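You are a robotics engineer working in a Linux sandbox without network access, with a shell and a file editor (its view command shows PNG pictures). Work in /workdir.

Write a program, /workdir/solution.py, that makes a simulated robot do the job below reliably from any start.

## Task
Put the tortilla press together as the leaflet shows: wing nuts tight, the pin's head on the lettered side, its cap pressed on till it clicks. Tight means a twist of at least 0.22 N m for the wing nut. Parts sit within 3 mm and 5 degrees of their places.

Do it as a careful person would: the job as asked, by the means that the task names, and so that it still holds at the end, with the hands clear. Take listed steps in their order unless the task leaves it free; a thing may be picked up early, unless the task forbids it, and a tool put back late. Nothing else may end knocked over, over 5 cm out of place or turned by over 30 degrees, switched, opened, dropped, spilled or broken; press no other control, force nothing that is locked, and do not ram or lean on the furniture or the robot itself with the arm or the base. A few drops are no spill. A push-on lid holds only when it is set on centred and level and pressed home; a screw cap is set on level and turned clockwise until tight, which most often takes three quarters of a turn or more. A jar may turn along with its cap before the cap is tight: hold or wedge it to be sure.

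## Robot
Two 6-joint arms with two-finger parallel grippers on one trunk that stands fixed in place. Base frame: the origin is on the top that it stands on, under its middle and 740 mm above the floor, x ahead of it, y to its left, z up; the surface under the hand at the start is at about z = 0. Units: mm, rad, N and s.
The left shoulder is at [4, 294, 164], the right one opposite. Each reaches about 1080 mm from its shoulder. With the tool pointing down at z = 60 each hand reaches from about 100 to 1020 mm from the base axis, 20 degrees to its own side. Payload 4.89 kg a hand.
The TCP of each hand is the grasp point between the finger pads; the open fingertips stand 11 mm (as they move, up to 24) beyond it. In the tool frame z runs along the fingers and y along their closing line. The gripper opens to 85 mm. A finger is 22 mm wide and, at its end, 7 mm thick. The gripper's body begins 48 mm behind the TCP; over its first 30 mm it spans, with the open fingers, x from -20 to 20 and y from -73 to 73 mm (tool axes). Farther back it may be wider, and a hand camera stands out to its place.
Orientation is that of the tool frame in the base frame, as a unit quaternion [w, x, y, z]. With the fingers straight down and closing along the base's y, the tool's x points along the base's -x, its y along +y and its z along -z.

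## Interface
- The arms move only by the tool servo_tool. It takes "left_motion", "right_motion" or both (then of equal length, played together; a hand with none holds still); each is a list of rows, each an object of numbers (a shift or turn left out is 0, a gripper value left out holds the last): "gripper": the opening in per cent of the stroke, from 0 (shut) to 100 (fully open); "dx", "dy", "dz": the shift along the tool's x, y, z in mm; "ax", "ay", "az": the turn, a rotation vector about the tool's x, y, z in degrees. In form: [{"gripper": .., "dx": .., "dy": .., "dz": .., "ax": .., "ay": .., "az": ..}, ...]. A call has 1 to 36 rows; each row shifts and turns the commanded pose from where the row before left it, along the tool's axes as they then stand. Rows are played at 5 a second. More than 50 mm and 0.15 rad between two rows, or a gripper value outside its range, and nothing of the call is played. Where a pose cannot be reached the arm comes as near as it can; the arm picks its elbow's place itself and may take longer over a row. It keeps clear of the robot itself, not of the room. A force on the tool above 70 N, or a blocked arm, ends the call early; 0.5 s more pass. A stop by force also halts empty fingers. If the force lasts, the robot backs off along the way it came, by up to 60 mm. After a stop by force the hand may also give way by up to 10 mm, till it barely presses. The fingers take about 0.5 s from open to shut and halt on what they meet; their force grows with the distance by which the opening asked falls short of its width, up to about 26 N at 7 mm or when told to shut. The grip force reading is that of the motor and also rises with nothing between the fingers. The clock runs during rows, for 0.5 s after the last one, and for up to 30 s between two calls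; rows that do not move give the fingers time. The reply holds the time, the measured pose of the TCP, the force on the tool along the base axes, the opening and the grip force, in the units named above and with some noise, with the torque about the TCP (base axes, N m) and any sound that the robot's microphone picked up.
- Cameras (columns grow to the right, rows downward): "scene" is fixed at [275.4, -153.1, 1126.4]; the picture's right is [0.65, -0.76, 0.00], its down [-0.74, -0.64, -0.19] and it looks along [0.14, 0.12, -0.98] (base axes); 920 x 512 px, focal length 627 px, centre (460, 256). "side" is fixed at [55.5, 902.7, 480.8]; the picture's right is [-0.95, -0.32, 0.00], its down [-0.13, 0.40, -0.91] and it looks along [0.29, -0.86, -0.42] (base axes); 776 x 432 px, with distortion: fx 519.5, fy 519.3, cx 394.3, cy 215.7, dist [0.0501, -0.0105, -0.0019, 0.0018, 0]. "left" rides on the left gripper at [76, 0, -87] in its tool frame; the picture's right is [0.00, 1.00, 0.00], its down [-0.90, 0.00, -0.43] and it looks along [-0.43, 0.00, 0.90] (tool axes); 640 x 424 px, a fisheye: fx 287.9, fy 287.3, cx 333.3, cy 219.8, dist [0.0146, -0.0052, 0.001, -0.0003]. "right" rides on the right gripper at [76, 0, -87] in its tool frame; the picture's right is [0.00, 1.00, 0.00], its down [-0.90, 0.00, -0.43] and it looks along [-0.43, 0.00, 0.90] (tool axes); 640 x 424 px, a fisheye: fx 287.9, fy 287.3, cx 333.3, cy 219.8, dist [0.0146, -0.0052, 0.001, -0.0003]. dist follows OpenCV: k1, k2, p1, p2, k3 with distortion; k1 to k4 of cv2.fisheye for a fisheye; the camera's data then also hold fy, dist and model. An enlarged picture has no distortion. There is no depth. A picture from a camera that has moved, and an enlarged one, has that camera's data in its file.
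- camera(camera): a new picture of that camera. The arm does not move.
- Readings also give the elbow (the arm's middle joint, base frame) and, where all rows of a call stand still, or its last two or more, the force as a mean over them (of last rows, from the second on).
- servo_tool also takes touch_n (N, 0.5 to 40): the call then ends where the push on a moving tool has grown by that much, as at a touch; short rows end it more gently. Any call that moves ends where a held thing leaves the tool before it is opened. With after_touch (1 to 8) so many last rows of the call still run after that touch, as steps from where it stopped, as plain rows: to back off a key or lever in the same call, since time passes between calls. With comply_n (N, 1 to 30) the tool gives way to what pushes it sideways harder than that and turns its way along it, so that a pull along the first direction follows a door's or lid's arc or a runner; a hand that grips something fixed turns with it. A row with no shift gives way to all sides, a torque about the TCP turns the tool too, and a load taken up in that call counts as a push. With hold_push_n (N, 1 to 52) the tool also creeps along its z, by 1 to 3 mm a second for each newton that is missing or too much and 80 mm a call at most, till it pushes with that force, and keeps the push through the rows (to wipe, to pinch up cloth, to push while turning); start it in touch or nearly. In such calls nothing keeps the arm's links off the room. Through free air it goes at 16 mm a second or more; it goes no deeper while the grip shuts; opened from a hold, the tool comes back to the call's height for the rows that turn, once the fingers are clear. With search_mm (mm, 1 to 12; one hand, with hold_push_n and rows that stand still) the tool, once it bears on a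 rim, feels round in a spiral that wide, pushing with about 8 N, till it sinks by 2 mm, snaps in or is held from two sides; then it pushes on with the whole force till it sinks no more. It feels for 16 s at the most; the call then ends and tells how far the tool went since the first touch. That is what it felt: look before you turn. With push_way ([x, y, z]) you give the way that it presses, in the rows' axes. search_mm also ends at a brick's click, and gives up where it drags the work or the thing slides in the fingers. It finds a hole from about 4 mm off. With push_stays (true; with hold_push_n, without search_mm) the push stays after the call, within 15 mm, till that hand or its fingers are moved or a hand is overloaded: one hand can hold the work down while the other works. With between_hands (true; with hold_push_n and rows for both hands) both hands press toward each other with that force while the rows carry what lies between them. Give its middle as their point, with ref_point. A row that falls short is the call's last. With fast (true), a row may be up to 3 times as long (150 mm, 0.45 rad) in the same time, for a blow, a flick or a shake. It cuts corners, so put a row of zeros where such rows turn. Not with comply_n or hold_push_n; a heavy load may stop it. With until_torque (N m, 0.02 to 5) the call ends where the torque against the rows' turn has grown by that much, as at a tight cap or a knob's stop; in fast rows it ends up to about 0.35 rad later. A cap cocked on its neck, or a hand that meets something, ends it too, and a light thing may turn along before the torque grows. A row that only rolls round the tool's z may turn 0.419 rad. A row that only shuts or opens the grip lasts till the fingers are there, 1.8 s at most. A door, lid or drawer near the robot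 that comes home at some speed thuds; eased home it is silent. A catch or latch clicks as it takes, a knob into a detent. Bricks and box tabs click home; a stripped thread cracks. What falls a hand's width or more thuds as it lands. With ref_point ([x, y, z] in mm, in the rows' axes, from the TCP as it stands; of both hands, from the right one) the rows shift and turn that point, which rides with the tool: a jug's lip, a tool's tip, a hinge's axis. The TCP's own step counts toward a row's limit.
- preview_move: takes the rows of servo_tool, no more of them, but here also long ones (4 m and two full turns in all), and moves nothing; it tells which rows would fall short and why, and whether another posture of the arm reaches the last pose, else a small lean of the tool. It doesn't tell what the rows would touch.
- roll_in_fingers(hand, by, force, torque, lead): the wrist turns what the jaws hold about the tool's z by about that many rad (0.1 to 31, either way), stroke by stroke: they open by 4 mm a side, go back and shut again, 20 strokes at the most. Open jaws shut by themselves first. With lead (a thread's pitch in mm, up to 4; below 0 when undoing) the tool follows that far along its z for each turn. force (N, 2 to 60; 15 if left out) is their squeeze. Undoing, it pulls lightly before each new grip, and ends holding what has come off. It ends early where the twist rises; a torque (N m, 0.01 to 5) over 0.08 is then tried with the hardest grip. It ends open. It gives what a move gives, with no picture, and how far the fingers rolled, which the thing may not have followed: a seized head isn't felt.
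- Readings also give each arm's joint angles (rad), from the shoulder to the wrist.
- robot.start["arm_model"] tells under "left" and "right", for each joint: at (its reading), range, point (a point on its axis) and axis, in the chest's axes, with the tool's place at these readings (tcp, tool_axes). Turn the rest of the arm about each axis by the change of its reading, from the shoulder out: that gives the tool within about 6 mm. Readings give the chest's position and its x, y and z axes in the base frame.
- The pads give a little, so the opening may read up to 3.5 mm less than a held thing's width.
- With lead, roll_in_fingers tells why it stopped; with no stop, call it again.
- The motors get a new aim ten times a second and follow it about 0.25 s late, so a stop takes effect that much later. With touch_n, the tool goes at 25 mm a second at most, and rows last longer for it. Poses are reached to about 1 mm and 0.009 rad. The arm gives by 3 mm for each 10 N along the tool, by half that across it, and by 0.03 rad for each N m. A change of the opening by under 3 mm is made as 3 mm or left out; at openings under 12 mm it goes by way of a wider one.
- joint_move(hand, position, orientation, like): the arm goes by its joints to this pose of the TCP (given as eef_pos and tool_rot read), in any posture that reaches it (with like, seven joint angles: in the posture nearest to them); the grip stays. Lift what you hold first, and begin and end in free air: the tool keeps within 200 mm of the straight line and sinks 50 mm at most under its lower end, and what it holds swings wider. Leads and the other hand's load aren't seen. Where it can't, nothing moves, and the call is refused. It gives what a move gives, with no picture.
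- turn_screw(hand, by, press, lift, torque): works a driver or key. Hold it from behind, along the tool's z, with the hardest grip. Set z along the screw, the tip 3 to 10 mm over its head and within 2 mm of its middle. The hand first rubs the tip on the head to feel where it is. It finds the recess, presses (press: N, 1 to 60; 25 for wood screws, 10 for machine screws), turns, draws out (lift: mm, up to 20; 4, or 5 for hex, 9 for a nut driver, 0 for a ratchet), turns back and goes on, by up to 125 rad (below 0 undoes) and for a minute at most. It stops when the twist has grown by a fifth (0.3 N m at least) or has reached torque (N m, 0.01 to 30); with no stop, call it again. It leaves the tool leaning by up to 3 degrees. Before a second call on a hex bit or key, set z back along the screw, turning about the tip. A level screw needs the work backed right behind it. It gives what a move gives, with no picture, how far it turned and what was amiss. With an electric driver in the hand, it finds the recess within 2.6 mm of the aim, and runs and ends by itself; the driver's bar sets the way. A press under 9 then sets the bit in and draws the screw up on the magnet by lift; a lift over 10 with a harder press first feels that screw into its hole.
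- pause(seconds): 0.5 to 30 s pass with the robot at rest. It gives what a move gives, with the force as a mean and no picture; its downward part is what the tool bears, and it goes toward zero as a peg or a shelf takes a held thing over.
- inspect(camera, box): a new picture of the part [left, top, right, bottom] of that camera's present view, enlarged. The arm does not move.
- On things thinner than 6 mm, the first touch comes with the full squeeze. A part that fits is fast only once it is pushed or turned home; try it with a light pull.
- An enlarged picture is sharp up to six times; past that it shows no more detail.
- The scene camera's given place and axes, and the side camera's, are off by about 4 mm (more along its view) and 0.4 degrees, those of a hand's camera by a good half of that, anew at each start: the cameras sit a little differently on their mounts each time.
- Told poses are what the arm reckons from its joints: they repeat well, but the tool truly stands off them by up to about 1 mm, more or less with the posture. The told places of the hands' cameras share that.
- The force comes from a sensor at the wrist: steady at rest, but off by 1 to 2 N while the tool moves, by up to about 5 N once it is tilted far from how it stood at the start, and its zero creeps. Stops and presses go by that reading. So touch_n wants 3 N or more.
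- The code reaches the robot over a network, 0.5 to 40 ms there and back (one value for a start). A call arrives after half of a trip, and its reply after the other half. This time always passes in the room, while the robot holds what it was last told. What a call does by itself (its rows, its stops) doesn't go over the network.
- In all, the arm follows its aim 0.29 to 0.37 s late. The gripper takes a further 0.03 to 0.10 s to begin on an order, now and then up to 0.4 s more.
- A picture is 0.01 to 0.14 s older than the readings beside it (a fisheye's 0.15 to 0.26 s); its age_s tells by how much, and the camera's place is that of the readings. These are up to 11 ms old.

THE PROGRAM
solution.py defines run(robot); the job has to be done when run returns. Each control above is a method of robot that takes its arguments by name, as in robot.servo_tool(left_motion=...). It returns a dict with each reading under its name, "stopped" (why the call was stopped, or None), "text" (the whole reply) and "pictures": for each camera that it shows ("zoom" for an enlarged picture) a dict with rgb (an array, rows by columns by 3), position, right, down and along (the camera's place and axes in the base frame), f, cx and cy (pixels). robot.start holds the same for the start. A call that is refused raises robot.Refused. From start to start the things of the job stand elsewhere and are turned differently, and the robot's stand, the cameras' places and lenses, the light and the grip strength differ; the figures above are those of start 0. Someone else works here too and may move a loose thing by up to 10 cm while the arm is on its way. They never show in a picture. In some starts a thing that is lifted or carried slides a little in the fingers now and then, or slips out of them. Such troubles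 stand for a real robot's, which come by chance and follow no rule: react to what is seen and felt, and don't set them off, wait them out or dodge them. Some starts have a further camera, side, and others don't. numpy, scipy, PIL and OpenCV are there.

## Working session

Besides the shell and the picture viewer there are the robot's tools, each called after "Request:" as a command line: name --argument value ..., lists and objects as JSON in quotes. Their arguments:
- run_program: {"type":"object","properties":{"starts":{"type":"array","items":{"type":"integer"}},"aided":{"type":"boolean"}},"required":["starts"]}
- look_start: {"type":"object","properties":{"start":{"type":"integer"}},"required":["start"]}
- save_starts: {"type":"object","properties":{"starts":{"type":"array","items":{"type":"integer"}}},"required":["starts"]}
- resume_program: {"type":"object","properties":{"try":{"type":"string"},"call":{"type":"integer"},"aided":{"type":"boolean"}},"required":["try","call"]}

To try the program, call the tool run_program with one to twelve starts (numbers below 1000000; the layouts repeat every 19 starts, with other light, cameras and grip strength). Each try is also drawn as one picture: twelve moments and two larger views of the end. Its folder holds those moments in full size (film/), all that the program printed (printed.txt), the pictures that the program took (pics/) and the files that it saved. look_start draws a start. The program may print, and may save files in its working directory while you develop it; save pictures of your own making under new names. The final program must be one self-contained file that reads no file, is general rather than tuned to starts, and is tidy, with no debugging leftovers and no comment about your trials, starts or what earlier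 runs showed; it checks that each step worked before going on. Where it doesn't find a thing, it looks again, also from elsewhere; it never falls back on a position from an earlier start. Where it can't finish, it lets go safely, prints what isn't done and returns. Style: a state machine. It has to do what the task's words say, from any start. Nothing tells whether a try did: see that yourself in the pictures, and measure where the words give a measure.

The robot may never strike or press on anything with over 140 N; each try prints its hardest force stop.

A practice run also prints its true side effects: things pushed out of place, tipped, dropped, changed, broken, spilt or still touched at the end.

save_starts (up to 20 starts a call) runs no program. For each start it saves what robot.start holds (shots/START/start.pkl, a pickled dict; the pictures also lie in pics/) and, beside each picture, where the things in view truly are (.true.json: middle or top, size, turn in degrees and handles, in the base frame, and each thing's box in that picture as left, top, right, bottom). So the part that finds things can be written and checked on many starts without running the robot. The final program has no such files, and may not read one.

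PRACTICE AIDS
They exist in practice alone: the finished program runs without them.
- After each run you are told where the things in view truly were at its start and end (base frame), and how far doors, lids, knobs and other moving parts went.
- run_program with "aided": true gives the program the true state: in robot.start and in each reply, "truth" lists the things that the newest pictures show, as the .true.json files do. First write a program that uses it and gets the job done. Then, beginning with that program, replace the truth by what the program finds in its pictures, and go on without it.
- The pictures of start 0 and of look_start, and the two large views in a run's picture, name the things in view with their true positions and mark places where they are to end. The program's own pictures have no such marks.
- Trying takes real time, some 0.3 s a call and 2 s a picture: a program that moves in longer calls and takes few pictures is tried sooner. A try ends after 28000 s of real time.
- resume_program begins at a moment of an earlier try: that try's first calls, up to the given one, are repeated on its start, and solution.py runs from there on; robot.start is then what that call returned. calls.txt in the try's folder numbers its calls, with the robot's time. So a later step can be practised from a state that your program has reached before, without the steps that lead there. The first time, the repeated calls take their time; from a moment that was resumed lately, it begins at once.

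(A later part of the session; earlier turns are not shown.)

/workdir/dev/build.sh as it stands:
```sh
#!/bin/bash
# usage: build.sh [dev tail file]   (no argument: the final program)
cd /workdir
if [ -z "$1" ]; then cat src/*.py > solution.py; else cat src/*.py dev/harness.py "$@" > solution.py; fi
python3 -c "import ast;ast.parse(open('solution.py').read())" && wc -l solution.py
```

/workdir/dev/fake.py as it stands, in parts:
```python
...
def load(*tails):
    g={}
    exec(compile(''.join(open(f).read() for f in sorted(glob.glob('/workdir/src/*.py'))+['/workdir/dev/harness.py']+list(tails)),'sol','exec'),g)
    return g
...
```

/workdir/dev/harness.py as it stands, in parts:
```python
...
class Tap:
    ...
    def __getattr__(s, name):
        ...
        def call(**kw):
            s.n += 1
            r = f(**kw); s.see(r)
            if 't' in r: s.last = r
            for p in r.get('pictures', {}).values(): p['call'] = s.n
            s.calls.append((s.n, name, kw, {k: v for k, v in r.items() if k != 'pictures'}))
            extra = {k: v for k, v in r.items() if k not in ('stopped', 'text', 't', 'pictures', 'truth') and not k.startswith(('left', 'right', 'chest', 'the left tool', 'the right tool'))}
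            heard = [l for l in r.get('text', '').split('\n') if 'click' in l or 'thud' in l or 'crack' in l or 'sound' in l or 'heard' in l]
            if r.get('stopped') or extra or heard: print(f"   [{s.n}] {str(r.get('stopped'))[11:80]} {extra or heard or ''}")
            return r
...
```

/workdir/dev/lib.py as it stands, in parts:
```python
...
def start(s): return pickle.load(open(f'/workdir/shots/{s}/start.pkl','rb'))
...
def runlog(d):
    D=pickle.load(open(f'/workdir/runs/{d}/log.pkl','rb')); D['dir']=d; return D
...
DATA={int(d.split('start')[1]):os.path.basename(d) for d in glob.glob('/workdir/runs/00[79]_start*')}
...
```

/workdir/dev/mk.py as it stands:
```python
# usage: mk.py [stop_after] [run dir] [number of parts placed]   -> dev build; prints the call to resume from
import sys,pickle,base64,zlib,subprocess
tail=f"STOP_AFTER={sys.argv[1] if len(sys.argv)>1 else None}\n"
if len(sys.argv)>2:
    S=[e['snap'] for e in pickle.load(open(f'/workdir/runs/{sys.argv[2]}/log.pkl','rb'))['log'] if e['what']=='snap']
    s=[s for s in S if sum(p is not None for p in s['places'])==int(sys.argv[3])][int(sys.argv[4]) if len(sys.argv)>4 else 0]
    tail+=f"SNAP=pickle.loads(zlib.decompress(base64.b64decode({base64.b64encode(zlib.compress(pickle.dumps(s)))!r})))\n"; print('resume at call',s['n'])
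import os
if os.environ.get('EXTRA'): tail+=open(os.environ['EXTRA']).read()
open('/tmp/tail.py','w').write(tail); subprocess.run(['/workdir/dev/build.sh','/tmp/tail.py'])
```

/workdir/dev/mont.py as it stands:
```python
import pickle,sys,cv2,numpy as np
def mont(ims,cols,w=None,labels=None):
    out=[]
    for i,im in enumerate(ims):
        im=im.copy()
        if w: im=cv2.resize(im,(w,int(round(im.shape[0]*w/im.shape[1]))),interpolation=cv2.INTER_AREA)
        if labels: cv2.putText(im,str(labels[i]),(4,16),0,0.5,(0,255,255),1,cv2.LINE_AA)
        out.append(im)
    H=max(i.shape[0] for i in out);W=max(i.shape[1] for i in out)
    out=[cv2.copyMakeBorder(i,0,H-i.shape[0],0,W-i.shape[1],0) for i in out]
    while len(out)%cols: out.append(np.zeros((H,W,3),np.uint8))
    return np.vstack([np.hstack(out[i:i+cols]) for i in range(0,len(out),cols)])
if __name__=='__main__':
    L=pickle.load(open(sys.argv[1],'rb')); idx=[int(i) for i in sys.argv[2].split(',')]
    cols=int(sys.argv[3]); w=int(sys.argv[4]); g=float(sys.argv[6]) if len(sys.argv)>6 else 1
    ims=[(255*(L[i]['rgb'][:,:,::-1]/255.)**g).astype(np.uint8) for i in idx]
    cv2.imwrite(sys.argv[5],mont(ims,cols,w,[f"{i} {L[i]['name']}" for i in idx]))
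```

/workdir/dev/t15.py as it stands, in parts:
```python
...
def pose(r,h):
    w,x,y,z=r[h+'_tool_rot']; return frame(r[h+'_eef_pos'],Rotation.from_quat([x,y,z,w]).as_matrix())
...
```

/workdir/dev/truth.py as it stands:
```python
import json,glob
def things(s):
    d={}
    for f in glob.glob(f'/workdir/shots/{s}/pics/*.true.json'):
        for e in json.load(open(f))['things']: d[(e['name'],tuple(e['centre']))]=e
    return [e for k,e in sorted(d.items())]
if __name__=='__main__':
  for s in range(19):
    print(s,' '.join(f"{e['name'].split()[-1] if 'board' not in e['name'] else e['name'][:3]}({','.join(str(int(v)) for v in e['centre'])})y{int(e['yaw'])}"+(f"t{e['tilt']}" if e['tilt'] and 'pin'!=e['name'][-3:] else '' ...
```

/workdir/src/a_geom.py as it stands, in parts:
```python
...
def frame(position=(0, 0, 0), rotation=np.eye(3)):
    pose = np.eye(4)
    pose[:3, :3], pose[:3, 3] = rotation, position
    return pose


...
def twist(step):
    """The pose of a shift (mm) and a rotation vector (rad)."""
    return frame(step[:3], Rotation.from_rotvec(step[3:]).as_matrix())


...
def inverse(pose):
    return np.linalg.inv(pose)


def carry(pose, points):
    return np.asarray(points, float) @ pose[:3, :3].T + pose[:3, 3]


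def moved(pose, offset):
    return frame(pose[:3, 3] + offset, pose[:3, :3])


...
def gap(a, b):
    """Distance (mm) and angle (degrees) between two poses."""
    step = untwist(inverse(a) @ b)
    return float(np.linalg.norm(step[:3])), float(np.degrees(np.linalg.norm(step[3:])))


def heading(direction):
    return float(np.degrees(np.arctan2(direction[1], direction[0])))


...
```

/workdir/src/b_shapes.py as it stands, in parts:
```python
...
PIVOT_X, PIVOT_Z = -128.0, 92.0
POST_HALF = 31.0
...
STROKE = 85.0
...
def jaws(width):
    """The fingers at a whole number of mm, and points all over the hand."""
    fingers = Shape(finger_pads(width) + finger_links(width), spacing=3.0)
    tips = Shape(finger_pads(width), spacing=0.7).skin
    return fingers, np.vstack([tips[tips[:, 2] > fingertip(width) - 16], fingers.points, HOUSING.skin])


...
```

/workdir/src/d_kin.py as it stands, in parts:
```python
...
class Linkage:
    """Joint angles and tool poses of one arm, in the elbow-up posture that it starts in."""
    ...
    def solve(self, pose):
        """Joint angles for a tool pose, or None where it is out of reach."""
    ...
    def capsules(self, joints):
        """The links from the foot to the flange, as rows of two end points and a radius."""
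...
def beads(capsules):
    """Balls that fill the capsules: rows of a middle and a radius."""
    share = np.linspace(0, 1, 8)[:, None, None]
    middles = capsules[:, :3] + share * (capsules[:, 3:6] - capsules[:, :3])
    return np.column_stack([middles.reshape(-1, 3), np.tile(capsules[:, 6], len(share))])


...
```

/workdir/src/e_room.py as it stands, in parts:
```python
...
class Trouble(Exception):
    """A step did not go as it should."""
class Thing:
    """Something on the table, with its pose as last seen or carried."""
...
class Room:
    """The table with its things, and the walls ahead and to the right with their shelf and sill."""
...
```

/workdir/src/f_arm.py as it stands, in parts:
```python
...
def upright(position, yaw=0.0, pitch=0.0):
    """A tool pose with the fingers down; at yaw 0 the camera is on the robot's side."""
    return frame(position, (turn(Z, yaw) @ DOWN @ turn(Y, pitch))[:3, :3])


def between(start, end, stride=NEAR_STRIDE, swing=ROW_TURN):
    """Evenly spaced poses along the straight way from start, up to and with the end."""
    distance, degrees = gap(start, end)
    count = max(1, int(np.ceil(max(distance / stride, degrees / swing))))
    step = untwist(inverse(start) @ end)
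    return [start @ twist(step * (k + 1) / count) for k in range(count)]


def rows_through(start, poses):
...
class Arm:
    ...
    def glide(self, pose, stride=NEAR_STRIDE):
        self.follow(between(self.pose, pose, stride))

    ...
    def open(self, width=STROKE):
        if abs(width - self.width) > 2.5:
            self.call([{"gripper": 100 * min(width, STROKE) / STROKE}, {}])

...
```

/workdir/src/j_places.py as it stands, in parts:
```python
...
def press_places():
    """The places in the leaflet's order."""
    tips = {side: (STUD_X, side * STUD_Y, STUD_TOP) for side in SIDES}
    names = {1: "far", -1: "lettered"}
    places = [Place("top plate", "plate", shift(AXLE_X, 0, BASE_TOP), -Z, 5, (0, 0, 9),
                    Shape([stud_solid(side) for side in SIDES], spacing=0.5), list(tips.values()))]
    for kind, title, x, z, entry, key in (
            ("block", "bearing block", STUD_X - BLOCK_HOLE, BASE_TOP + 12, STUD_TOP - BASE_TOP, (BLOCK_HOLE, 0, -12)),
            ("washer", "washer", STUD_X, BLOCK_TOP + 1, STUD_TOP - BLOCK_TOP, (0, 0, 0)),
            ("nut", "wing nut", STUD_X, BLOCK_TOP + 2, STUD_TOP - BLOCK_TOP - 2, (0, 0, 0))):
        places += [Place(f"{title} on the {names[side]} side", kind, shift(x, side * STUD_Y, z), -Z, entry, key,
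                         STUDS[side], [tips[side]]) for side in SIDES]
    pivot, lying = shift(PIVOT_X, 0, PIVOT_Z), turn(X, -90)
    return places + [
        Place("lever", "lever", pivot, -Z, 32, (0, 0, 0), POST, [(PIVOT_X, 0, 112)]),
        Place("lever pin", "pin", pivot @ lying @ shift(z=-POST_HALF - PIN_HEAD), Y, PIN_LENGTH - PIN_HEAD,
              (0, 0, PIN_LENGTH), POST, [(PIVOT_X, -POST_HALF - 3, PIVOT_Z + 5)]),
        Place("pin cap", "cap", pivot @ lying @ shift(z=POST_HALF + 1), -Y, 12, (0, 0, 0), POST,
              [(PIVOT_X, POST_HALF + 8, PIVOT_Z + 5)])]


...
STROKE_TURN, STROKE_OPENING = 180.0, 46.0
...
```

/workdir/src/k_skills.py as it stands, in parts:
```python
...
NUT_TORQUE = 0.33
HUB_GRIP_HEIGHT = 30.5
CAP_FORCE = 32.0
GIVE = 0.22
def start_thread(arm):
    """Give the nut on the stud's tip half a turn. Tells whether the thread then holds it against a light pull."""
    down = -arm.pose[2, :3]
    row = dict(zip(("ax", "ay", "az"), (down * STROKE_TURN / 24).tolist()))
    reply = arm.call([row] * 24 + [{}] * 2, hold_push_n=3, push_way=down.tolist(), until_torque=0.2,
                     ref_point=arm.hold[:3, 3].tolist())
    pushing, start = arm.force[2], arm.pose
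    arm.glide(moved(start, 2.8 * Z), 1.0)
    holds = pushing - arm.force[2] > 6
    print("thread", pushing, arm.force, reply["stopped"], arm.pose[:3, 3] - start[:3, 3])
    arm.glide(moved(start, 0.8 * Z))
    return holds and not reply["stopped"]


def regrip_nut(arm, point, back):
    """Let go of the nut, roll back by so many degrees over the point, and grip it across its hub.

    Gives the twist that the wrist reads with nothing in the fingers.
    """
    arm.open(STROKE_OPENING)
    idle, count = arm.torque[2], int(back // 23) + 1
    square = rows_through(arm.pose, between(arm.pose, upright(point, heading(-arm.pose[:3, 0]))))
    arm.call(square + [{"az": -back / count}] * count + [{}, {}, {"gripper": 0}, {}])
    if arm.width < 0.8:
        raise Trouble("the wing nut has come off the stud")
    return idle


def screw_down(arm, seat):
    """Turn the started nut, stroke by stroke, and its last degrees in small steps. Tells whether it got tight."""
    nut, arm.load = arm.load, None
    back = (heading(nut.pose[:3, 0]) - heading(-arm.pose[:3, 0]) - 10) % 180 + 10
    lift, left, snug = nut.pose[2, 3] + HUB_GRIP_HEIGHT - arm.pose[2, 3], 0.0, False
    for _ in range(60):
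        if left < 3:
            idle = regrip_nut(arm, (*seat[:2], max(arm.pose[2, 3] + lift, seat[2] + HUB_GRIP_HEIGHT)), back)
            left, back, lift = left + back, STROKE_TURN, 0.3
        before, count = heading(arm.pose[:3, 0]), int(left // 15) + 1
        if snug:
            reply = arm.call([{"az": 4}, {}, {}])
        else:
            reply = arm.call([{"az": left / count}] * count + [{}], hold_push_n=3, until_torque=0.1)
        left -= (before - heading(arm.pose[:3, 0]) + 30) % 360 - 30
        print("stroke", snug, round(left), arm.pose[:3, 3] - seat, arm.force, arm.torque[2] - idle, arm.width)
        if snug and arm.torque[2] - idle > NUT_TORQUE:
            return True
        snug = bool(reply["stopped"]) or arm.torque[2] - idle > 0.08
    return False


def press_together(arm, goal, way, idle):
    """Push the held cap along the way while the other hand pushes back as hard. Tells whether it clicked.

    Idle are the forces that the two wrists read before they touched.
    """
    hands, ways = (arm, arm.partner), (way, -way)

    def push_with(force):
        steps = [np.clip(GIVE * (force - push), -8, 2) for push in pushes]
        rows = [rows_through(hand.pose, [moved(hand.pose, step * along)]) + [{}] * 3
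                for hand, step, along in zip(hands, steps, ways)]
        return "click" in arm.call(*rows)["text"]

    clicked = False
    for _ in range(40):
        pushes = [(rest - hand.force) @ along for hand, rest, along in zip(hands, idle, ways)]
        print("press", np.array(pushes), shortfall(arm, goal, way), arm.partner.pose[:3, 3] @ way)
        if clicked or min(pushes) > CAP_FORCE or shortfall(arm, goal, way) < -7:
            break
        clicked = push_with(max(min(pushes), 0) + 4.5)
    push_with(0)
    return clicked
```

```bash
cd /workdir/dev && cat > calls.py <<'E'
from lib import *
np.set_printoptions(precision=2,suppress=True,linewidth=200)
d=sys.argv[1]; D=runlog(d); a,b=int(sys.argv[2]),int(sys.argv[3])
def P(r,h):
    w,x,y,z=r[h+'_tool_rot']; return frame(r[h+'_eef_pos'],Rotation.from_quat([x,y,z,w]).as_matrix())
last=None
for n,name,kw,r in D['calls']:
    if name!='servo_tool': continue
    if a<=n<=b and last:
        for h in('left','right'):
            rows=kw.get(h+'_motion')
            if not rows: continue
            T=P(last,h)
            for q in rows: T=T@twist(np.array([q.get(k,0) for k in('dx','dy','dz','ax','ay','az')])*[1,1,1,np.pi/180,np.pi/180,np.pi/180])
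            print(n,h[0],len(rows),'cmd',T[:3,3]-P(last,h)[:3,3],'got',P(r,h)[:3,3]-P(last,h)[:3,3],'at',r[h+'_eef_pos'],round(heading(-P(r,h)[:3,0])),'F',r[h+'_wrist_force'],r[h+'_width'],[k[:6] for k in kw if 'motion' not in k],[q['gripper'] for q in rows if 'gripper' in q] or '','STOP' if r['stopped'] else '')
    last=r
E
python3 calls.py 015_start0 257 268; python3 calls.py 015_start0 358 372
```

```text
257 r 7 cmd [ 0.41 -0.19 -0.06] got [ 0.5 -0.5 -0.2] at [439.5, -76.7, 88.4] 59 F [0.1, 0.3, 0.8] 13.9 []  
258 r 11 cmd [  0.01  -0.   -14.38] got [-0.2  0.1 -7.3] at [439.3, -76.6, 81.1] 59 F [0.4, 0.9, 1.2] 13.9 ['touch_']  STOP
259 r 4 cmd [-0.   0.   0.5] got [0.  0.1 0. ] at [439.3, -76.5, 81.1] 59 F [-1.7, -1.4, -1.2] 13.9 []  
260 r 26 cmd [0. 0. 0.] got [-0.5 -1.  -0.3] at [438.8, -77.5, 80.8] -122 F [-3.2, -1.9, 0.8] 13.9 ['hold_p', 'push_w', 'until_', 'ref_po']  
261 r 6 cmd [0.  0.  2.8] got [0.7 0.5 0. ] at [439.5, -77.0, 80.8] -122 F [-1.6, -2.3, -4.2] 13.9 []  
262 r 4 cmd [-0.7 -0.5  0.8] got [ 0.  -0.1  0.5] at [439.5, -77.1, 81.3] -122 F [-0.2, 0.8, -7.0] 13.9 []  
263 r 2 cmd [0. 0. 0.] got [ 0.   0.  -0.6] at [439.5, -77.1, 80.7] -122 F [0.1, 0.7, 0.9] 45.9 [] [54.11764705882353] 
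264 r 13 cmd [0.11 0.7  5.01] got [-0.2  0.2  8.5] at [439.3, -76.9, 89.2] 59 F [0.1, -2.8, 1.2] 4.0 [] [0] 
265 r 14 cmd [0. 0. 0.] got [ 0.3  0.6 -0.3] at [439.6, -76.3, 88.9] -122 F [0.1, 0.7, 3.9] 4.0 ['hold_p', 'until_']  
266 r 2 cmd [0. 0. 0.] got [-0.1  0.  -0.2] at [439.5, -76.3, 88.7] -121 F [0.5, 1.2, 0.6] 45.9 [] [54.11764705882353] 
267 r 13 cmd [ 0.11 -0.1   0.5 ] got [ 0.   0.  -0.1] at [439.5, -76.3, 88.6] 59 F [0.8, -0.2, 1.2] 4.0 [] [0] 
268 r 13 cmd [0. 0. 0.] got [-0.3 -0.3 -0.6] at [439.2, -76.6, 88.0] -121 F [0.1, 0.7, 3.5] 4.0 ['hold_p', 'until_']  
358 r 2 cmd [0. 0. 0.] got [0. 0. 0.] at [327.6, -77.1, 88.4] -123 F [0.1, 0.5, 1.1] 45.9 [] [54.11764705882353] 
359 r 13 cmd [0.96 1.29 0.3 ] got [2.9 4.  1. ] at [330.5, -73.1, 89.4] 58 F [-2.3, 1.9, 1.4] 4.0 [] [0] 
360 r 14 cmd [0. 0. 0.] got [-2.  -2.4 -0.6] at [328.5, -75.5, 88.8] -123 F [-7.7, -4.6, 1.0] 4.0 ['hold_p', 'until_']  
361 r 2 cmd [0. 0. 0.] got [0. 0. 0.] at [328.5, -75.5, 88.8] -123 F [0.2, 0.5, 0.8] 45.9 [] [54.11764705882353] 
362 r 13 cmd [ 0.06 -0.31  0.3 ] got [1.5 2.4 1.1] at [330.0, -73.1, 89.9] 57 F [-1.8, 2.2, 1.0] 4.0 [] [0] 
363 r 13 cmd [0. 0. 0.] got [ 0.7  0.6 -0.4] at [330.7, -72.5, 89.5] -122 F [-2.2, 2.5, 3.7] 4.0 ['hold_p', 'until_']  
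364 r 2 cmd [0. 0. 0.] got [-0.1  0.  -0.1] at [330.6, -72.5, 89.4] -122 F [-0.2, 0.8, 0.6] 45.9 [] [54.11764705882353] 
365 r 13 cmd [-2.04 -3.31  0.4 ] got [-2.3 -4.3 -0.1] at [328.3, -76.8, 89.3] 58 F [-2.5, 1.8, 1.9] 4.0 [] [0] 
366 r 14 cmd [0. 0. 0.] got [ 3.4  1.2 -0.6] at [331.7, -75.6, 88.7] -122 F [8.6, 5.4, 4.5] 4.3 ['hold_p', 'until_']  
367 r 2 cmd [0. 0. 0.] got [-0.1 -0.1 -0.1] at [331.6, -75.7, 88.6] -122 F [-0.1, 0.6, 1.4] 45.9 [] [54.11764705882353] 
368 r 13 cmd [-3.04 -0.11  0.4 ] got [-4.1 -2.1 -0.6] at [327.5, -77.8, 88.0] 58 F [3.5, -2.2, 2.0] 4.0 [] [0] 
369 r 14 cmd [0. 0. 0.] got [ 0.1  0.  -0.5] at [327.6, -77.8, 87.5] -122 F [4.2, -0.1, 1.7] 4.0 ['hold_p', 'until_']  
370 r 2 cmd [0. 0. 0.] got [0.1 0.  0. ] at [327.7, -77.8, 87.5] -122 F [0.4, 0.7, 0.8] 45.9 [] [54.11764705882353] 
371 r 13 cmd [0.86 1.99 0.3 ] got [-0.2  1.8 -0.6] at [327.5, -76.0, 86.9] 58 F [3.5, -1.6, 0.8] 4.0 [] [0] 
372 r 14 cmd [0. 0. 0.] got [-2.4 -1.9 -0.8] at [325.1, -77.9, 86.1] -122 F [-5.0, -7.9, 0.5] 4.0 ['hold_p', 'until_']  
```

```bash
cd /workdir && grep -v "times; it has" runs/015_start0/trace.txt | cut -c1-150 | tail -42; python3 - <<'E'
s=open('/workdir/dev/harness.py').read()
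a=s.index("extra = {k: v"); b=s.index("heard = [")
s=s[:a]+s[b:]
s=s.replace("if r.get('stopped') or extra or heard: print(f\"   [{s.n}] {str(r.get('stopped'))[11:80]} {extra or heard or ''}\")","if r.get('stopped') or heard: print(f\"   [{s.n}] {str(r.get('stopped'))[11:70]} {heard or ''}\")")
open('/workdir/dev/harness.py','w').write(s)
E
```

```text
stroke True 74 [-2.06  1.41 35.55] [ 0.01 -0.22  1.2 ] 0.09999999999999999 4.3
stroke True 70 [-2.26  1.41 35.55] [-0.23 -0.11  1.  ] 0.16 4.3
stroke True 66 [-2.26  1.71 35.55] [-0.17  0.71  1.04] 0.17 4.3
stroke True 62 [-2.26  1.91 35.65] [0.31 0.67 0.79] 0.25 4.7
stroke True 58 [-2.36  1.91 35.65] [-2.51  3.35  0.9 ] 0.28 4.7
stroke True 54 [-2.46  2.41 35.55] [-3.1   3.28  1.01] 0.29000000000000004 5.3
stroke True 51 [-2.76  2.41 35.65] [-2.86  3.55  1.31] 0.27 5.3
stroke True 46 [-2.96  2.61 35.75] [-3.34  3.74  1.35] 0.31 5.6
stroke True 42 [-3.36  2.41 35.75] [-3.51  3.5   1.31] 0.29000000000000004 5.9
stroke True 38 [-3.56  2.51 35.85] [-6.78  4.13  1.83] 0.32 6.5
stroke True 34 [-3.46  2.51 35.95] [-7.16  4.04  2.21] 0.34 6.5
verify call 404 t=761 cpu=15 
   locate_base base q=0.73 moved [0.6 0.9 0.4 0.  0.  0. ] pics [407, 409] 
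verify wing nut on the lettered side 0.69 [0.49 3.62] [ 0.19 -0.11  0.14]
choose call 409 t=766 cpu=15 
inspect call 409 t=766 cpu=15 lever
   examine lever q=0.95 moved [ 0.7  0.1  0.2  0.2 -0.9 -0.3] pics [412, 414, 416, 418] 
make_plan call 418 t=783 cpu=16 
   plan left staging=False w22 g4.9 take 2.4/30deg/o36 put 1.4/30deg
sight_place call 418 t=783 cpu=17 
   locate_base base q=0.87 moved [-1.9 -3.1 -0.4  0.   0.   1. ] pics [420, 422] 
pick call 422 t=791 cpu=17 
   confirm lever q=0.99 moved [-0.7  0.2  0.  -0.   0.2 -0.1] pics [425, 426] 
   measure_hold lever q=0.97 moved [ 0.2  0.1 -0.4  0.1  0.2  0. ] pics [433, 434] 
align call 434 t=809 cpu=17 
   measure_hold lever q=0.96 moved [ 0.5 -0.2 -0.3  0.1  0.6 -0.1] pics [436, 437] 
   locate_base base q=0.81 moved [-0.   0.2 -0.  -0.   0.   0. ] pics [420, 422, 438] 
insert call 438 t=813 cpu=18 
short -0.0710912846000295
let_go call 445 t=832 cpu=18 
verify call 447 t=835 cpu=18 
   locate_base base q=0.80 moved [ 0.1 -0.1  0.2  0.   0.   0. ] pics [450, 452] 
verify lever 0.94 [1.71 0.75] [-0.61  0.2   1.3 ]
choose call 452 t=841 cpu=19 
inspect call 452 t=841 cpu=19 lever pin
   examine pin q=0.75 moved [-0.2 -0.2  0.1 -0.1 -0.1 -6.9] pics [455, 457] 
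make_plan call 457 t=850 cpu=20 
   plan left staging=False w22 g2.5 take 2.3/0deg/o36 put 3.0/0deg
sight_place call 458 t=855 cpu=21 
setback: the left hand has no sight of a thing
recover call 458 t=855 cpu=21 
end t 855.3 calls 458
```

View /workdir/runs/015_start0/film.png

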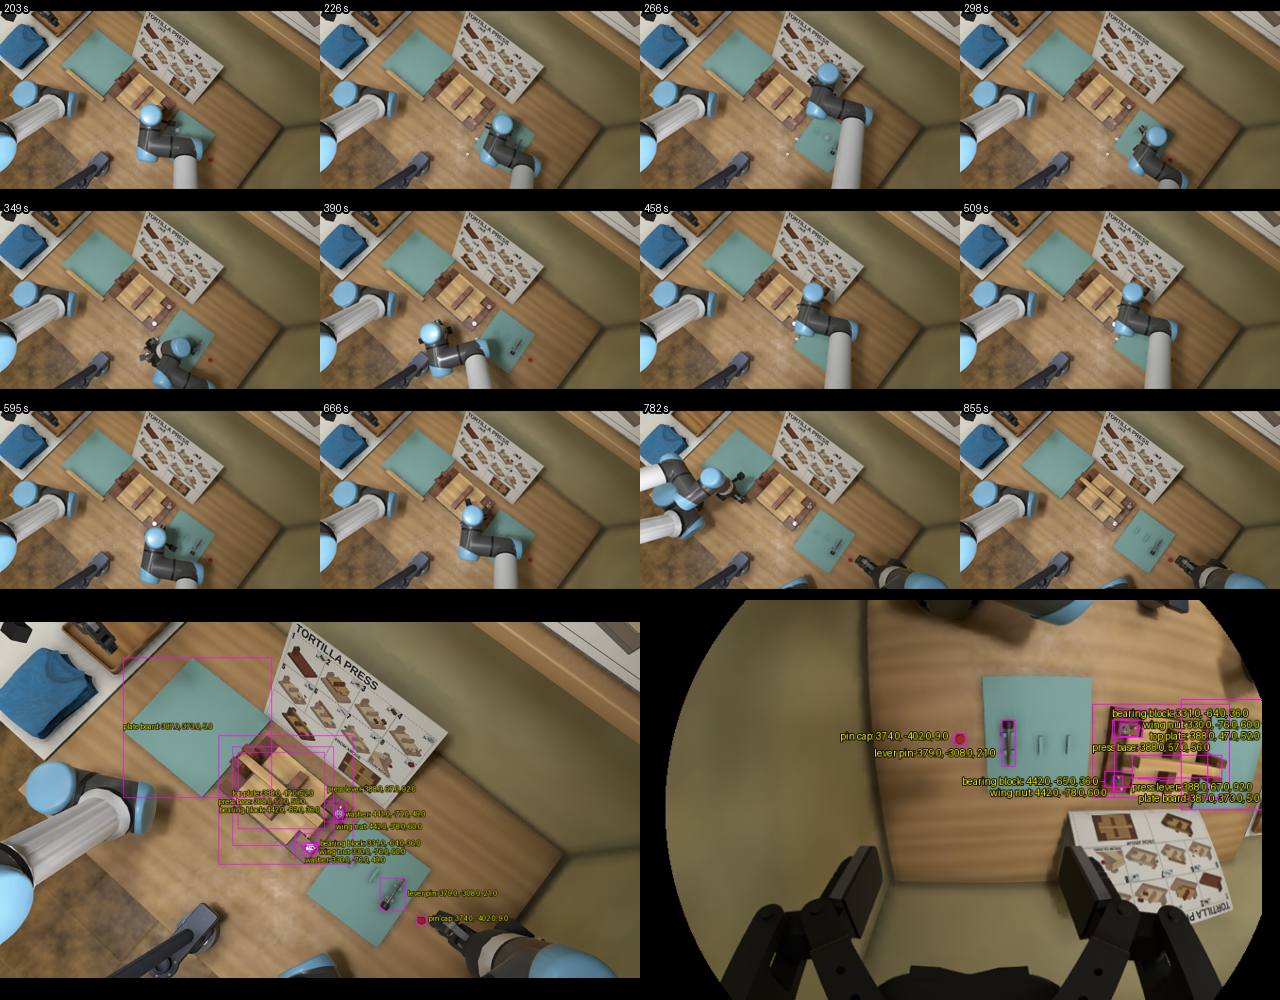

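```bash
cd /workdir && python3 - <<'E'
s=open('src/k_skills.py').read()
s=s.replace('''    pushing, start = arm.force[2], arm.pose
    arm.glide(moved(start, 2.8 * Z), 1.0)
    holds = pushing - arm.force[2] > 6
    print("thread", pushing, arm.force, reply["stopped"], arm.pose[:3, 3] - start[:3, 3])
    arm.glide(moved(start, 0.8 * Z))
''','''    pushing = arm.force[2]
    arm.glide(moved(arm.pose, 3.4 * Z), 1.2)
    holds = pushing - arm.force[2] > 5.5
    print("thread", pushing, arm.force, reply["stopped"])
    arm.glide(moved(arm.pose, -2.2 * Z))
''')
a=s.index('def regrip_nut'); b=s.index('def press_together')
s=s[:a]+'''def regrip_nut(arm, point, back):
    """Let go of the nut, roll back by so many degrees, and grip it across its hub with the TCP at the point.

    Gives the twist that the wrist reads with nothing in the fingers.
    """
    count = int(back // 23) + 1
    arm.call([{"gripper": 100 * STROKE_OPENING / STROKE}, {}] + [{"az": -back / count}] * count + [{}] * 2)
    idle, square = arm.torque[2], upright(point, heading(-arm.pose[:3, 0]))
    distance, degrees = gap(arm.pose, square)
    rows = rows_through(arm.pose, between(arm.pose, square)) + [{}] * 2 if distance > 0.8 or degrees > 1 else []
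    arm.call(rows + [{"gripper": 0}, {}])
    if arm.width < 0.8:
        raise Trouble("the wing nut has come off the stud")
    return idle


def screw_down(arm, seat):
    """Turn the started nut, stroke by stroke, and its last degrees in small steps. Tells whether it got tight."""
    nut, arm.load = arm.load, None
    back = (heading(nut.pose[:3, 0]) - heading(-arm.pose[:3, 0]) - 10) % 180 + 10
    height, left, snug = nut.pose[2, 3] - seat[2], 0.0, False
    for _ in range(60):
        if left < 3:
            idle = regrip_nut(arm, seat + (max(height, 0) + HUB_GRIP_HEIGHT) * Z, back)
            left, back = left + back, STROKE_TURN
        before, count = heading(arm.pose[:3, 0]), int(left // 15) + 1
        if snug:
            reply = arm.call([{"az": 4}, {}, {}])
        else:
            reply = arm.call([{"az": left / count, "dz": PITCH * left / count / 360}] * count + [{}], until_torque=0.1)
        turned = (before - heading(arm.pose[:3, 0]) + 30) % 360 - 30
        left, height = left - turned, height - PITCH * turned / 360
        print("stroke", snug, round(left), round(height, 1), arm.pose[:3, 3] - seat, arm.force, round(arm.torque[2] - idle, 2), arm.width)
        if snug and arm.torque[2] - idle > NUT_TORQUE:
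            return True
        snug = bool(reply["stopped"]) or arm.torque[2] - idle > 0.08
    return False


'''+s[b:]
s=s.replace("HUB_GRIP_HEIGHT = 30.5\n","HUB_GRIP_HEIGHT = 29.5\nPITCH = 1.0\n")
open('src/k_skills.py','w').write(s)
s=open('src/j_places.py').read()
s=s.replace("(PIVOT_X, -POST_HALF - 3, PIVOT_Z + 5)","(PIVOT_X, -POST_HALF - 7, PIVOT_Z + 5)")
open('src/j_places.py','w').write(s)
E
python3 dev/mk.py 10 015_start0 8
```

```text
2280 solution.py
resume at call 452
```

```bash
cd /workdir && sed -i 's/\[{"az": left \/ count, "dz": PITCH \* left \/ count \/ 360}\]/[{"az": left \/ count}]/' src/k_skills.py && python3 dev/mk.py 10 015_start0 8
```

```text
2280 solution.py
resume at call 452
```

Request:
resume_program --try "015_start0" --call 452

```text
start 0: the program ran to its end; ended at 1042 s after 95 calls; force stops 0; side effects: none; picture: runs/016_start0/film.png
truly, at the start (base frame, mm): press base middle [386.0, 58.0, 56.0], turned -91.0 degrees; top plate middle [398.0, 358.0, 38.0], turned -93.0 degrees; press lever middle [248.0, 334.0, 22.0], turned -89.0 degrees; lever pin middle [379.0, -308.0, 21.0], turned -86.0 degrees; bearing block middle [246.0, -227.0, 22.0], turned 107.0 degrees; washer middle [380.0, -182.0, 19.0], turned 4.0 degrees; bearing block middle [479.0, -267.0, 22.0], turned 74.0 degrees; washer middle [384.0, -242.0, 19.0], turned 4.0 degrees; pin cap middle [374.0, -402.0, 9.0], turned -112.0 degrees; wing nut middle [279.0, -132.0, 10.0], turned -170.0 degrees; wing nut middle [192.0, -144.0, 10.0], turned 58.0 degrees; press leaflet middle [628.0, 52.0, 133.0], turned -89.0 degrees; fittings board middle [364.0, -244.0, 11.0], turned -86.0 degrees
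truly, at the end (base frame, mm): press base middle [386.0, 58.0, 56.0], turned -90.0 degrees; top plate middle [386.0, 48.0, 52.0], turned -90.0 degrees; press lever middle [386.0, 67.0, 92.0], turned -90.0 degrees; lever pin middle [384.0, 186.0, 91.0], turned -90.0 degrees; bearing block middle [330.0, -63.0, 36.0], turned -90.0 degrees; washer middle [441.0, -75.0, 49.0], turned -23.0 degrees; bearing block middle [442.0, -63.0, 36.0], turned -90.0 degrees; washer middle [330.0, -75.0, 49.0], turned 107.0 degrees; pin cap middle [427.0, 186.0, 91.0], turned 90.0 degrees; wing nut middle [330.0, -76.0, 60.0], turned 114.0 degrees; wing nut middle [442.0, -76.0, 60.0], turned -152.0 degrees; press leaflet middle [634.0, 53.0, 133.0], turned -90.0 degrees; plate board middle [387.0, 373.0, 5.0], turned -89.0 degrees
end t 1041.6 calls 547
```

```bash
cd /workdir; cut -c1-150 runs/016_start0/trace.txt
```

```text
choose call 452 t=841 cpu=1 
inspect call 452 t=841 cpu=1 lever pin
   examine pin q=0.75 moved [-0.1 -0.   0.3 -0.1 -0.1 -7.1] pics [455, 457] 
make_plan call 457 t=850 cpu=2 
   plan left staging=False w22 g2.5 take 2.3/0deg/o36 put 3.0/0deg
sight_place call 458 t=855 cpu=3 
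   locate_base base q=0.75 moved [ 0.   1.2 -0.5 -0.  -0.  -0.3] pics [460, 462] 
pick call 462 t=868 cpu=3 
   confirm pin q=0.85 moved [0.7 0.1 0.4 0.1 0.2 0. ] pics [465, 466] 
   measure_hold pin q=0.87 moved [-0.6  0.2 -0.1 -0.3 -0.6  0. ] pics [473, 474] 
align call 474 t=888 cpu=4 
   measure_hold pin q=0.90 moved [-1.4  0.   0.6  0.  -1.6 -0. ] pics [476, 477] 
   locate_base base q=0.59 moved [-0.4 -0.1 -0.1 -0.   0.   0. ] pics [460, 462, 478] 
insert call 478 t=893 cpu=4 
   [481] row 18 (left hand): the force on the tool changed by as muc 
short -1.1508357931382176
let_go call 482 t=909 cpu=4 
verify call 484 t=913 cpu=4 
   locate_base base q=0.82 moved [-0.5  1.7  0.  -0.  -0.  -0.4] pics [487, 489] 
verify lever pin 0.92 [2.36 0.74] [ 0.28  0.49 -2.21]
choose call 489 t=922 cpu=5 
inspect call 489 t=922 cpu=5 pin cap
   examine cap q=0.96 moved [  -1.7   -2.2   -7.8 -175.1    1.6  -13.8] pics [492, 494] 
make_plan call 494 t=931 cpu=6 
   plan right staging=False w20 g2.1 take 3.7/60deg/o34 put 3.9/30deg
sight_place call 494 t=931 cpu=14 
   locate_base base q=0.82 moved [ 0.9 -0.9 -0.1 -0.   0.  -0.1] pics [496, 498] 
pick call 498 t=950 cpu=15 
   confirm cap q=0.97 moved [ 0.1 -0.5  0.   0.1  0.1  0.2] pics [501] 
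   measure_hold cap q=0.96 moved [ 0.4  0.1  0.3 -0.4 -0.8  0.1] pics [507] 
align call 507 t=970 cpu=15 
   measure_hold cap q=0.96 moved [-0.1 -0.   0.  -0.   0.3 -0. ] pics [510] 
   locate_base base q=0.81 moved [-0. -0. -0. -0.  0. -0.] pics [496, 498, 511] 
back_pin call 511 t=979 cpu=16 
   [514] row 11 (left hand): the force on the tool changed by as muc 
backing short -1.5096145291809038
insert call 515 t=990 cpu=16 
   [517] row 12 (right hand): the force on the tool changed by as mu 
short 1.3292812258465623
press call 518 t=996 cpu=16 
press [0.78 0.72] 1.3313478678484132 -320.9147275818468
press [2.46 2.76] 1.733532141512931 -321.6229406841146
press [4.22 4.87] 1.8335615494285549 -321.82279204302654
press [7.02 6.23] 1.2359185220051339 -321.4228818682833
press [8.45 9.63] 1.437992115608441 -321.92711032763543
   [523]  ['heard: snap']
press [11.47 12.4 ] 1.0399411259476823 -322.11848766162063
press [14.71 13.88] 0.8400379028058679 -322.1185395258505
press [15.47 17.68] 0.9400673107215487 -322.3163242427605
press [18.99 17.87] 0.8400897670357169 -322.2141763286132
press [19.43 20.49] 0.8401416312655661 -322.31844274899225
press [21.56 24.14] 0.43609817251865035 -323.01410040655935
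press [21.57 23.7 ] -0.7615138454793464 -323.114129814475
press [21.56 25.93] -1.563297108507983 -323.21405549393097
press [23.13 27.62] -2.8629533121936626 -323.2119369876993
press [23.44 27.56] -2.8629533121936626 -323.2119369876993
press [26.16 27.6 ] -2.9628789916495886 -323.2118851234694
press [29.79 27.62] -3.0628565353354205 -323.2118851234694
press [29.97 31.75] -3.0628565353354205 -323.41194393930067
press [33.78 32.1 ] -3.162782214791403 -323.41189207507085
clicked False
   measure_hold cap q=0.95 moved [ 1.3 -0.   2.7  0.1 -1.2 -0. ] pics [539] 
let_go call 539 t=1026 cpu=16 
verify call 541 t=1030 cpu=16 
   locate_base base q=0.86 moved [-1.5 -5.8 -0.2 -0.   0.   0.9] pics [545, 547] 
verify pin cap 0.92 [1.17 0.63] [0.14 0.72 0.91]
end t 1041.6 calls 547
```

```bash
cd /workdir/dev && cat > near.py <<'E'
from lib import *
np.set_printoptions(precision=1,suppress=True,linewidth=200)
def P(r,h):
    w,x,y,z=r[h+'_tool_rot']; return frame(r[h+'_eef_pos'],Rotation.from_quat([x,y,z,w]).as_matrix())
for d in sys.argv[2:]:
    D=runlog(d); S=[e['snap'] for e in D['log'] if e['what']=='snap'][0]
    room=Room(); room.things=[Thing(k,p) for k,p,e in S['things'] if k==sys.argv[1]]; print(room.things[0].middle, heading(room.things[0].pose[:3,0]))
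    L={h:Linkage(D['start']['arm_model'][h],np.array(D['start']['chest position'])) for h in('left','right')}
    last=None; out=[]
    for n,name,kw,r in D['calls']:
        if name!='servo_tool': continue
        for h in('left','right'):
            rows=kw.get(h+'_motion')
            if not rows or not last: continue
            T=P(last,h); best=(1e9,1e9)
            for q in rows:
                T=T@twist(np.array([q.get(k,0) for k in('dx','dy','dz','ax','ay','az')])*[1,1,1,np.pi/180,np.pi/180,np.pi/180])
                j=L[h].solve(T); th=room.things[0]
                a=th.shape.distance(carry(inverse(th.pose)@T,jaws(round(r[h+'_width']))[1]))
                b=th.distance(beads(L[h].capsules(j)[0][2:])) if j is not None else 99
                best=(min(best[0],a),min(best[1],b))
            if min(best)<22: out.append(f"{n}{h[0]}:{best[0]:.0f}/{best[1]:.0f}")
        last=r
    print(d,*out)
E
python3 near.py leaflet 015_start0 016_start0; ls ../runs/016_start0/film
```

```text
[631.6  44.9 133.8] 0.9723694906959098
015_start0 240r:16/17 242r:16/36 320r:16/27 322r:18/28
[631.6  44.9 133.8] 0.9723694906959098
016_start0 495r:16/16 497r:16/22 499r:17/30 500r:16/18 508r:10/19 509r:11/21 516r:16/19 517r:16/19 518r:17/21 519r:16/20 520r:16/21 521r:16/21 522r:16/22 523r:16/22 524r:16/21 525r:16/22 526r:16/22 527r:16/22 528r:17/16 529r:16/16 530r:16/16 531r:16/17 532r:16/17 533r:16/17 534r:16/17 535r:16/18 536r:17/18 537r:18/18 540r:17/21 541r:17/18 543r:17/21 544r:16/19 546r:16/22
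00_327s.png
01_363s.png
02_406s.png
03_452s.png
04_505s.png
05_561s.png
06_624s.png
07_692s.png
08_770s.png
09_861s.png
10_959s.png
11_1042s.png
```

View /workdir/runs/016_start0/film.png

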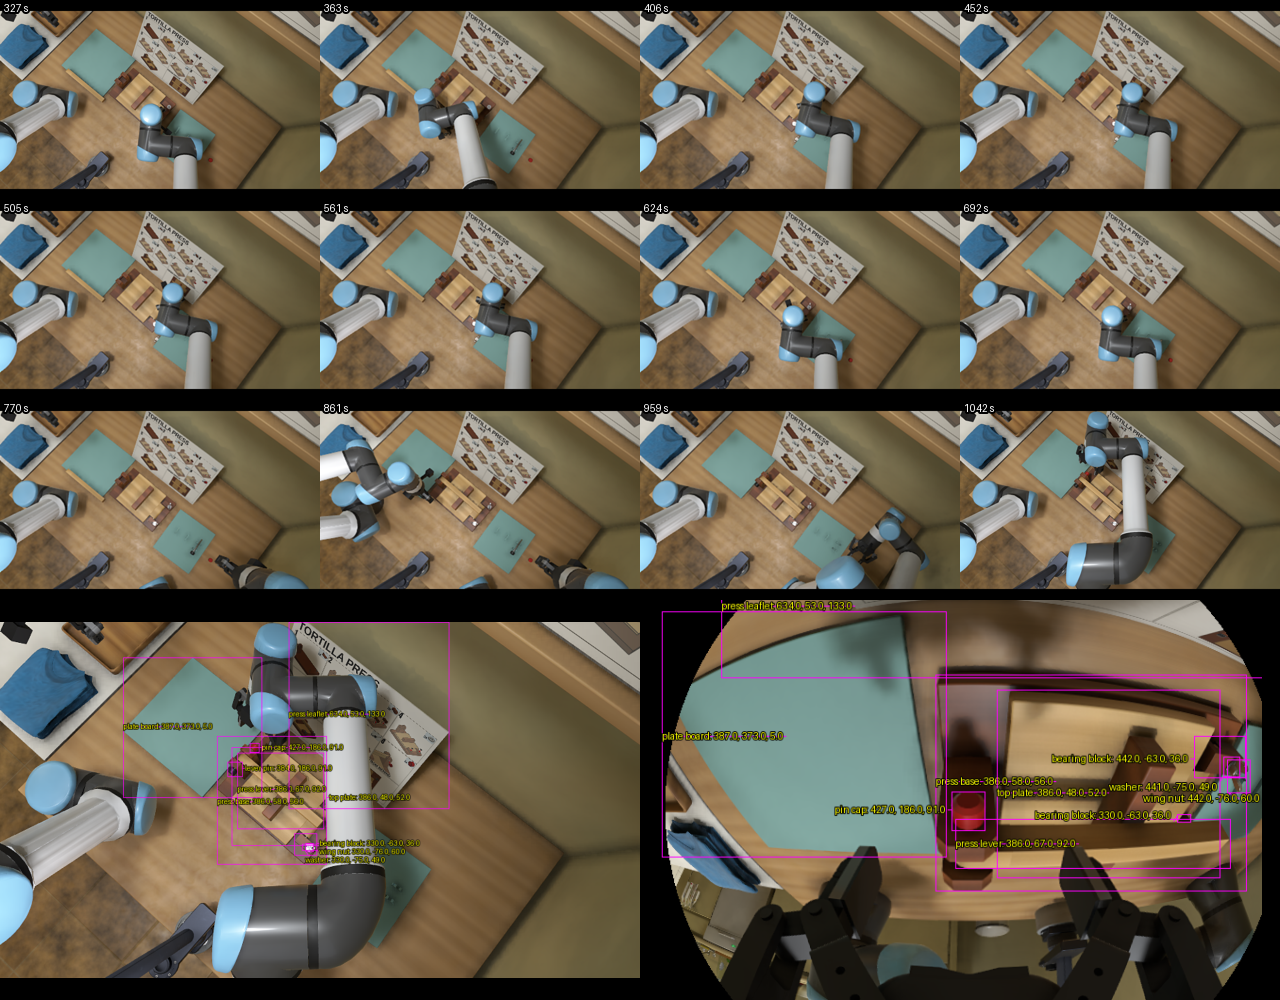

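```bash
cd /workdir/runs/016_start0/film && python3 - <<'E'
import cv2,glob,numpy as np
fs=sorted(glob.glob('*.png')); a=cv2.imread(fs[0],0).astype(np.float32); print(a.shape)
h,w=a.shape; k=w/640
b=[int(v*k) for v in(395,60,445,135)]
for f in fs:
    c=cv2.imread(f,0).astype(np.float32)
    print(f,np.round(cv2.phaseCorrelate(a[b[1]:b[3],b[0]:b[2]],c[b[1]:b[3],b[0]:b[2]])[0],1))
E
cd /workdir/dev; python3 calls.py 016_start0 508 510; python3 - <<'E'
from lib import *
np.set_printoptions(precision=1,suppress=True,linewidth=200)
for s in sorted(DATA)[:8]:
    try:
        r=pickle.load(open(f'/tmp/room{s}.pkl','rb'))
    except Exception as e: print(s,e); continue
    print(s,type(r), r if not isinstance(r,(list,tuple,dict)) else len(r))
    break
E
sed -n 1,28p t10.py
```

```text
(400, 640)
00_327s.png [0.  0.5]
01_363s.png [-0.1  0.7]
02_406s.png [-0.1  0.7]
03_452s.png [-0.1  0.7]
04_505s.png [-0.1  0.7]
05_561s.png [-0.1  0.7]
06_624s.png [-0.1  0.7]
07_692s.png [-0.1  0.7]
08_770s.png [-0.1  0.7]
09_861s.png [-0.1  0.7]
10_959s.png [-0.1  0.7]
11_1042s.png [ 0.8 -0.3]
508 r 36 cmd [ 93.45 584.03  38.39] got [ 95.4 583.4  40. ] at [484.1, 182.7, 108.8] 178 F [1.0, 0.3, 0.5] 20.1 []  
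509 r 3 cmd [0. 0. 0.] got [ 0.5 -0.2 -0.9] at [484.6, 182.5, 107.9] 178 F [2.5, 0.0, -0.5] 20.1 []  
0 <class 'tuple'> 3
from fake import *
import lib
g=load(); globals().update({k:v for k,v in g.items() if not k.startswith('__')})
cv2.setNumThreads(1)
def scene(s):
    d=DATA[s]; tap,room,arms=setup(Fake(s))
    th,room.front,room.right=pickle.load(open(f'/tmp/room{s}.pkl','rb'))
    room.things=[Thing(*t) for t in th if t[0] not in('base',)]+[Thing(*true_pose(truths(d,'base')[0]))]
    room.things+=[Thing(*t) for t in pickle.load(open(f'/tmp/small{s}.pkl','rb'))]
    for a,y in zip(arms,(420,-380)): a.pose=upright((346,y,450)); a.joints=a.linkage.solve(a.pose)
    return tap,room,arms
def desc(p):
    return f"{p.arm.name[0]} w{p.grip.width} g{p.grip.cost:.0f} t{p.take.cost:.1f}/{angle(p.take.tool[:3,2],-Z):.0f} p{p.put.cost:.1f}/{angle(p.put.tool[:3,2],-Z):.0f}"
if __name__=='__main__':
  for s in map(int,sys.argv[1].split(',')):
    tap,room,arms=scene(s); base=room.first('base'); used=[]; out=f'{s} '; t0=time.time()
    for pl in press_places():
        th=[t for t in room.all(pl.kind) if t not in used][0]; used.append(th)
        for k in range(3):
            p=plan_move(arms,placing_grips(pl.kind),lies_of(th),rate_taking,[base.pose@pl.pose@t for t in pl.twins],rate_placing(pl,base,th))
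            if p: break
            q=plan_rest(arms,th)
            if not q: break
            out+=f'|STAGE{angle(q.put.part[:3,2],Z):.0f}@{q.put.part[:2,3].round()} '+desc(q); th.pose=q.put.part
            if th.kind in('nut','block') and angle(th.pose[:3,2],Z)<30: th.pose=shift(*th.pose[:3,3])@turn(Z,heading(th.pose[:3,0]))
        out+=f'|{pl.kind[:2]} '+(desc(p) if p and (p.grip.cost+p.take.cost+p.put.cost>9 or len(sys.argv)>2) else p.arm.name[0] if p else 'NONE')
        th.pose=base.pose@pl.pose
    print(out,round(time.time()-t0),flush=True)
```

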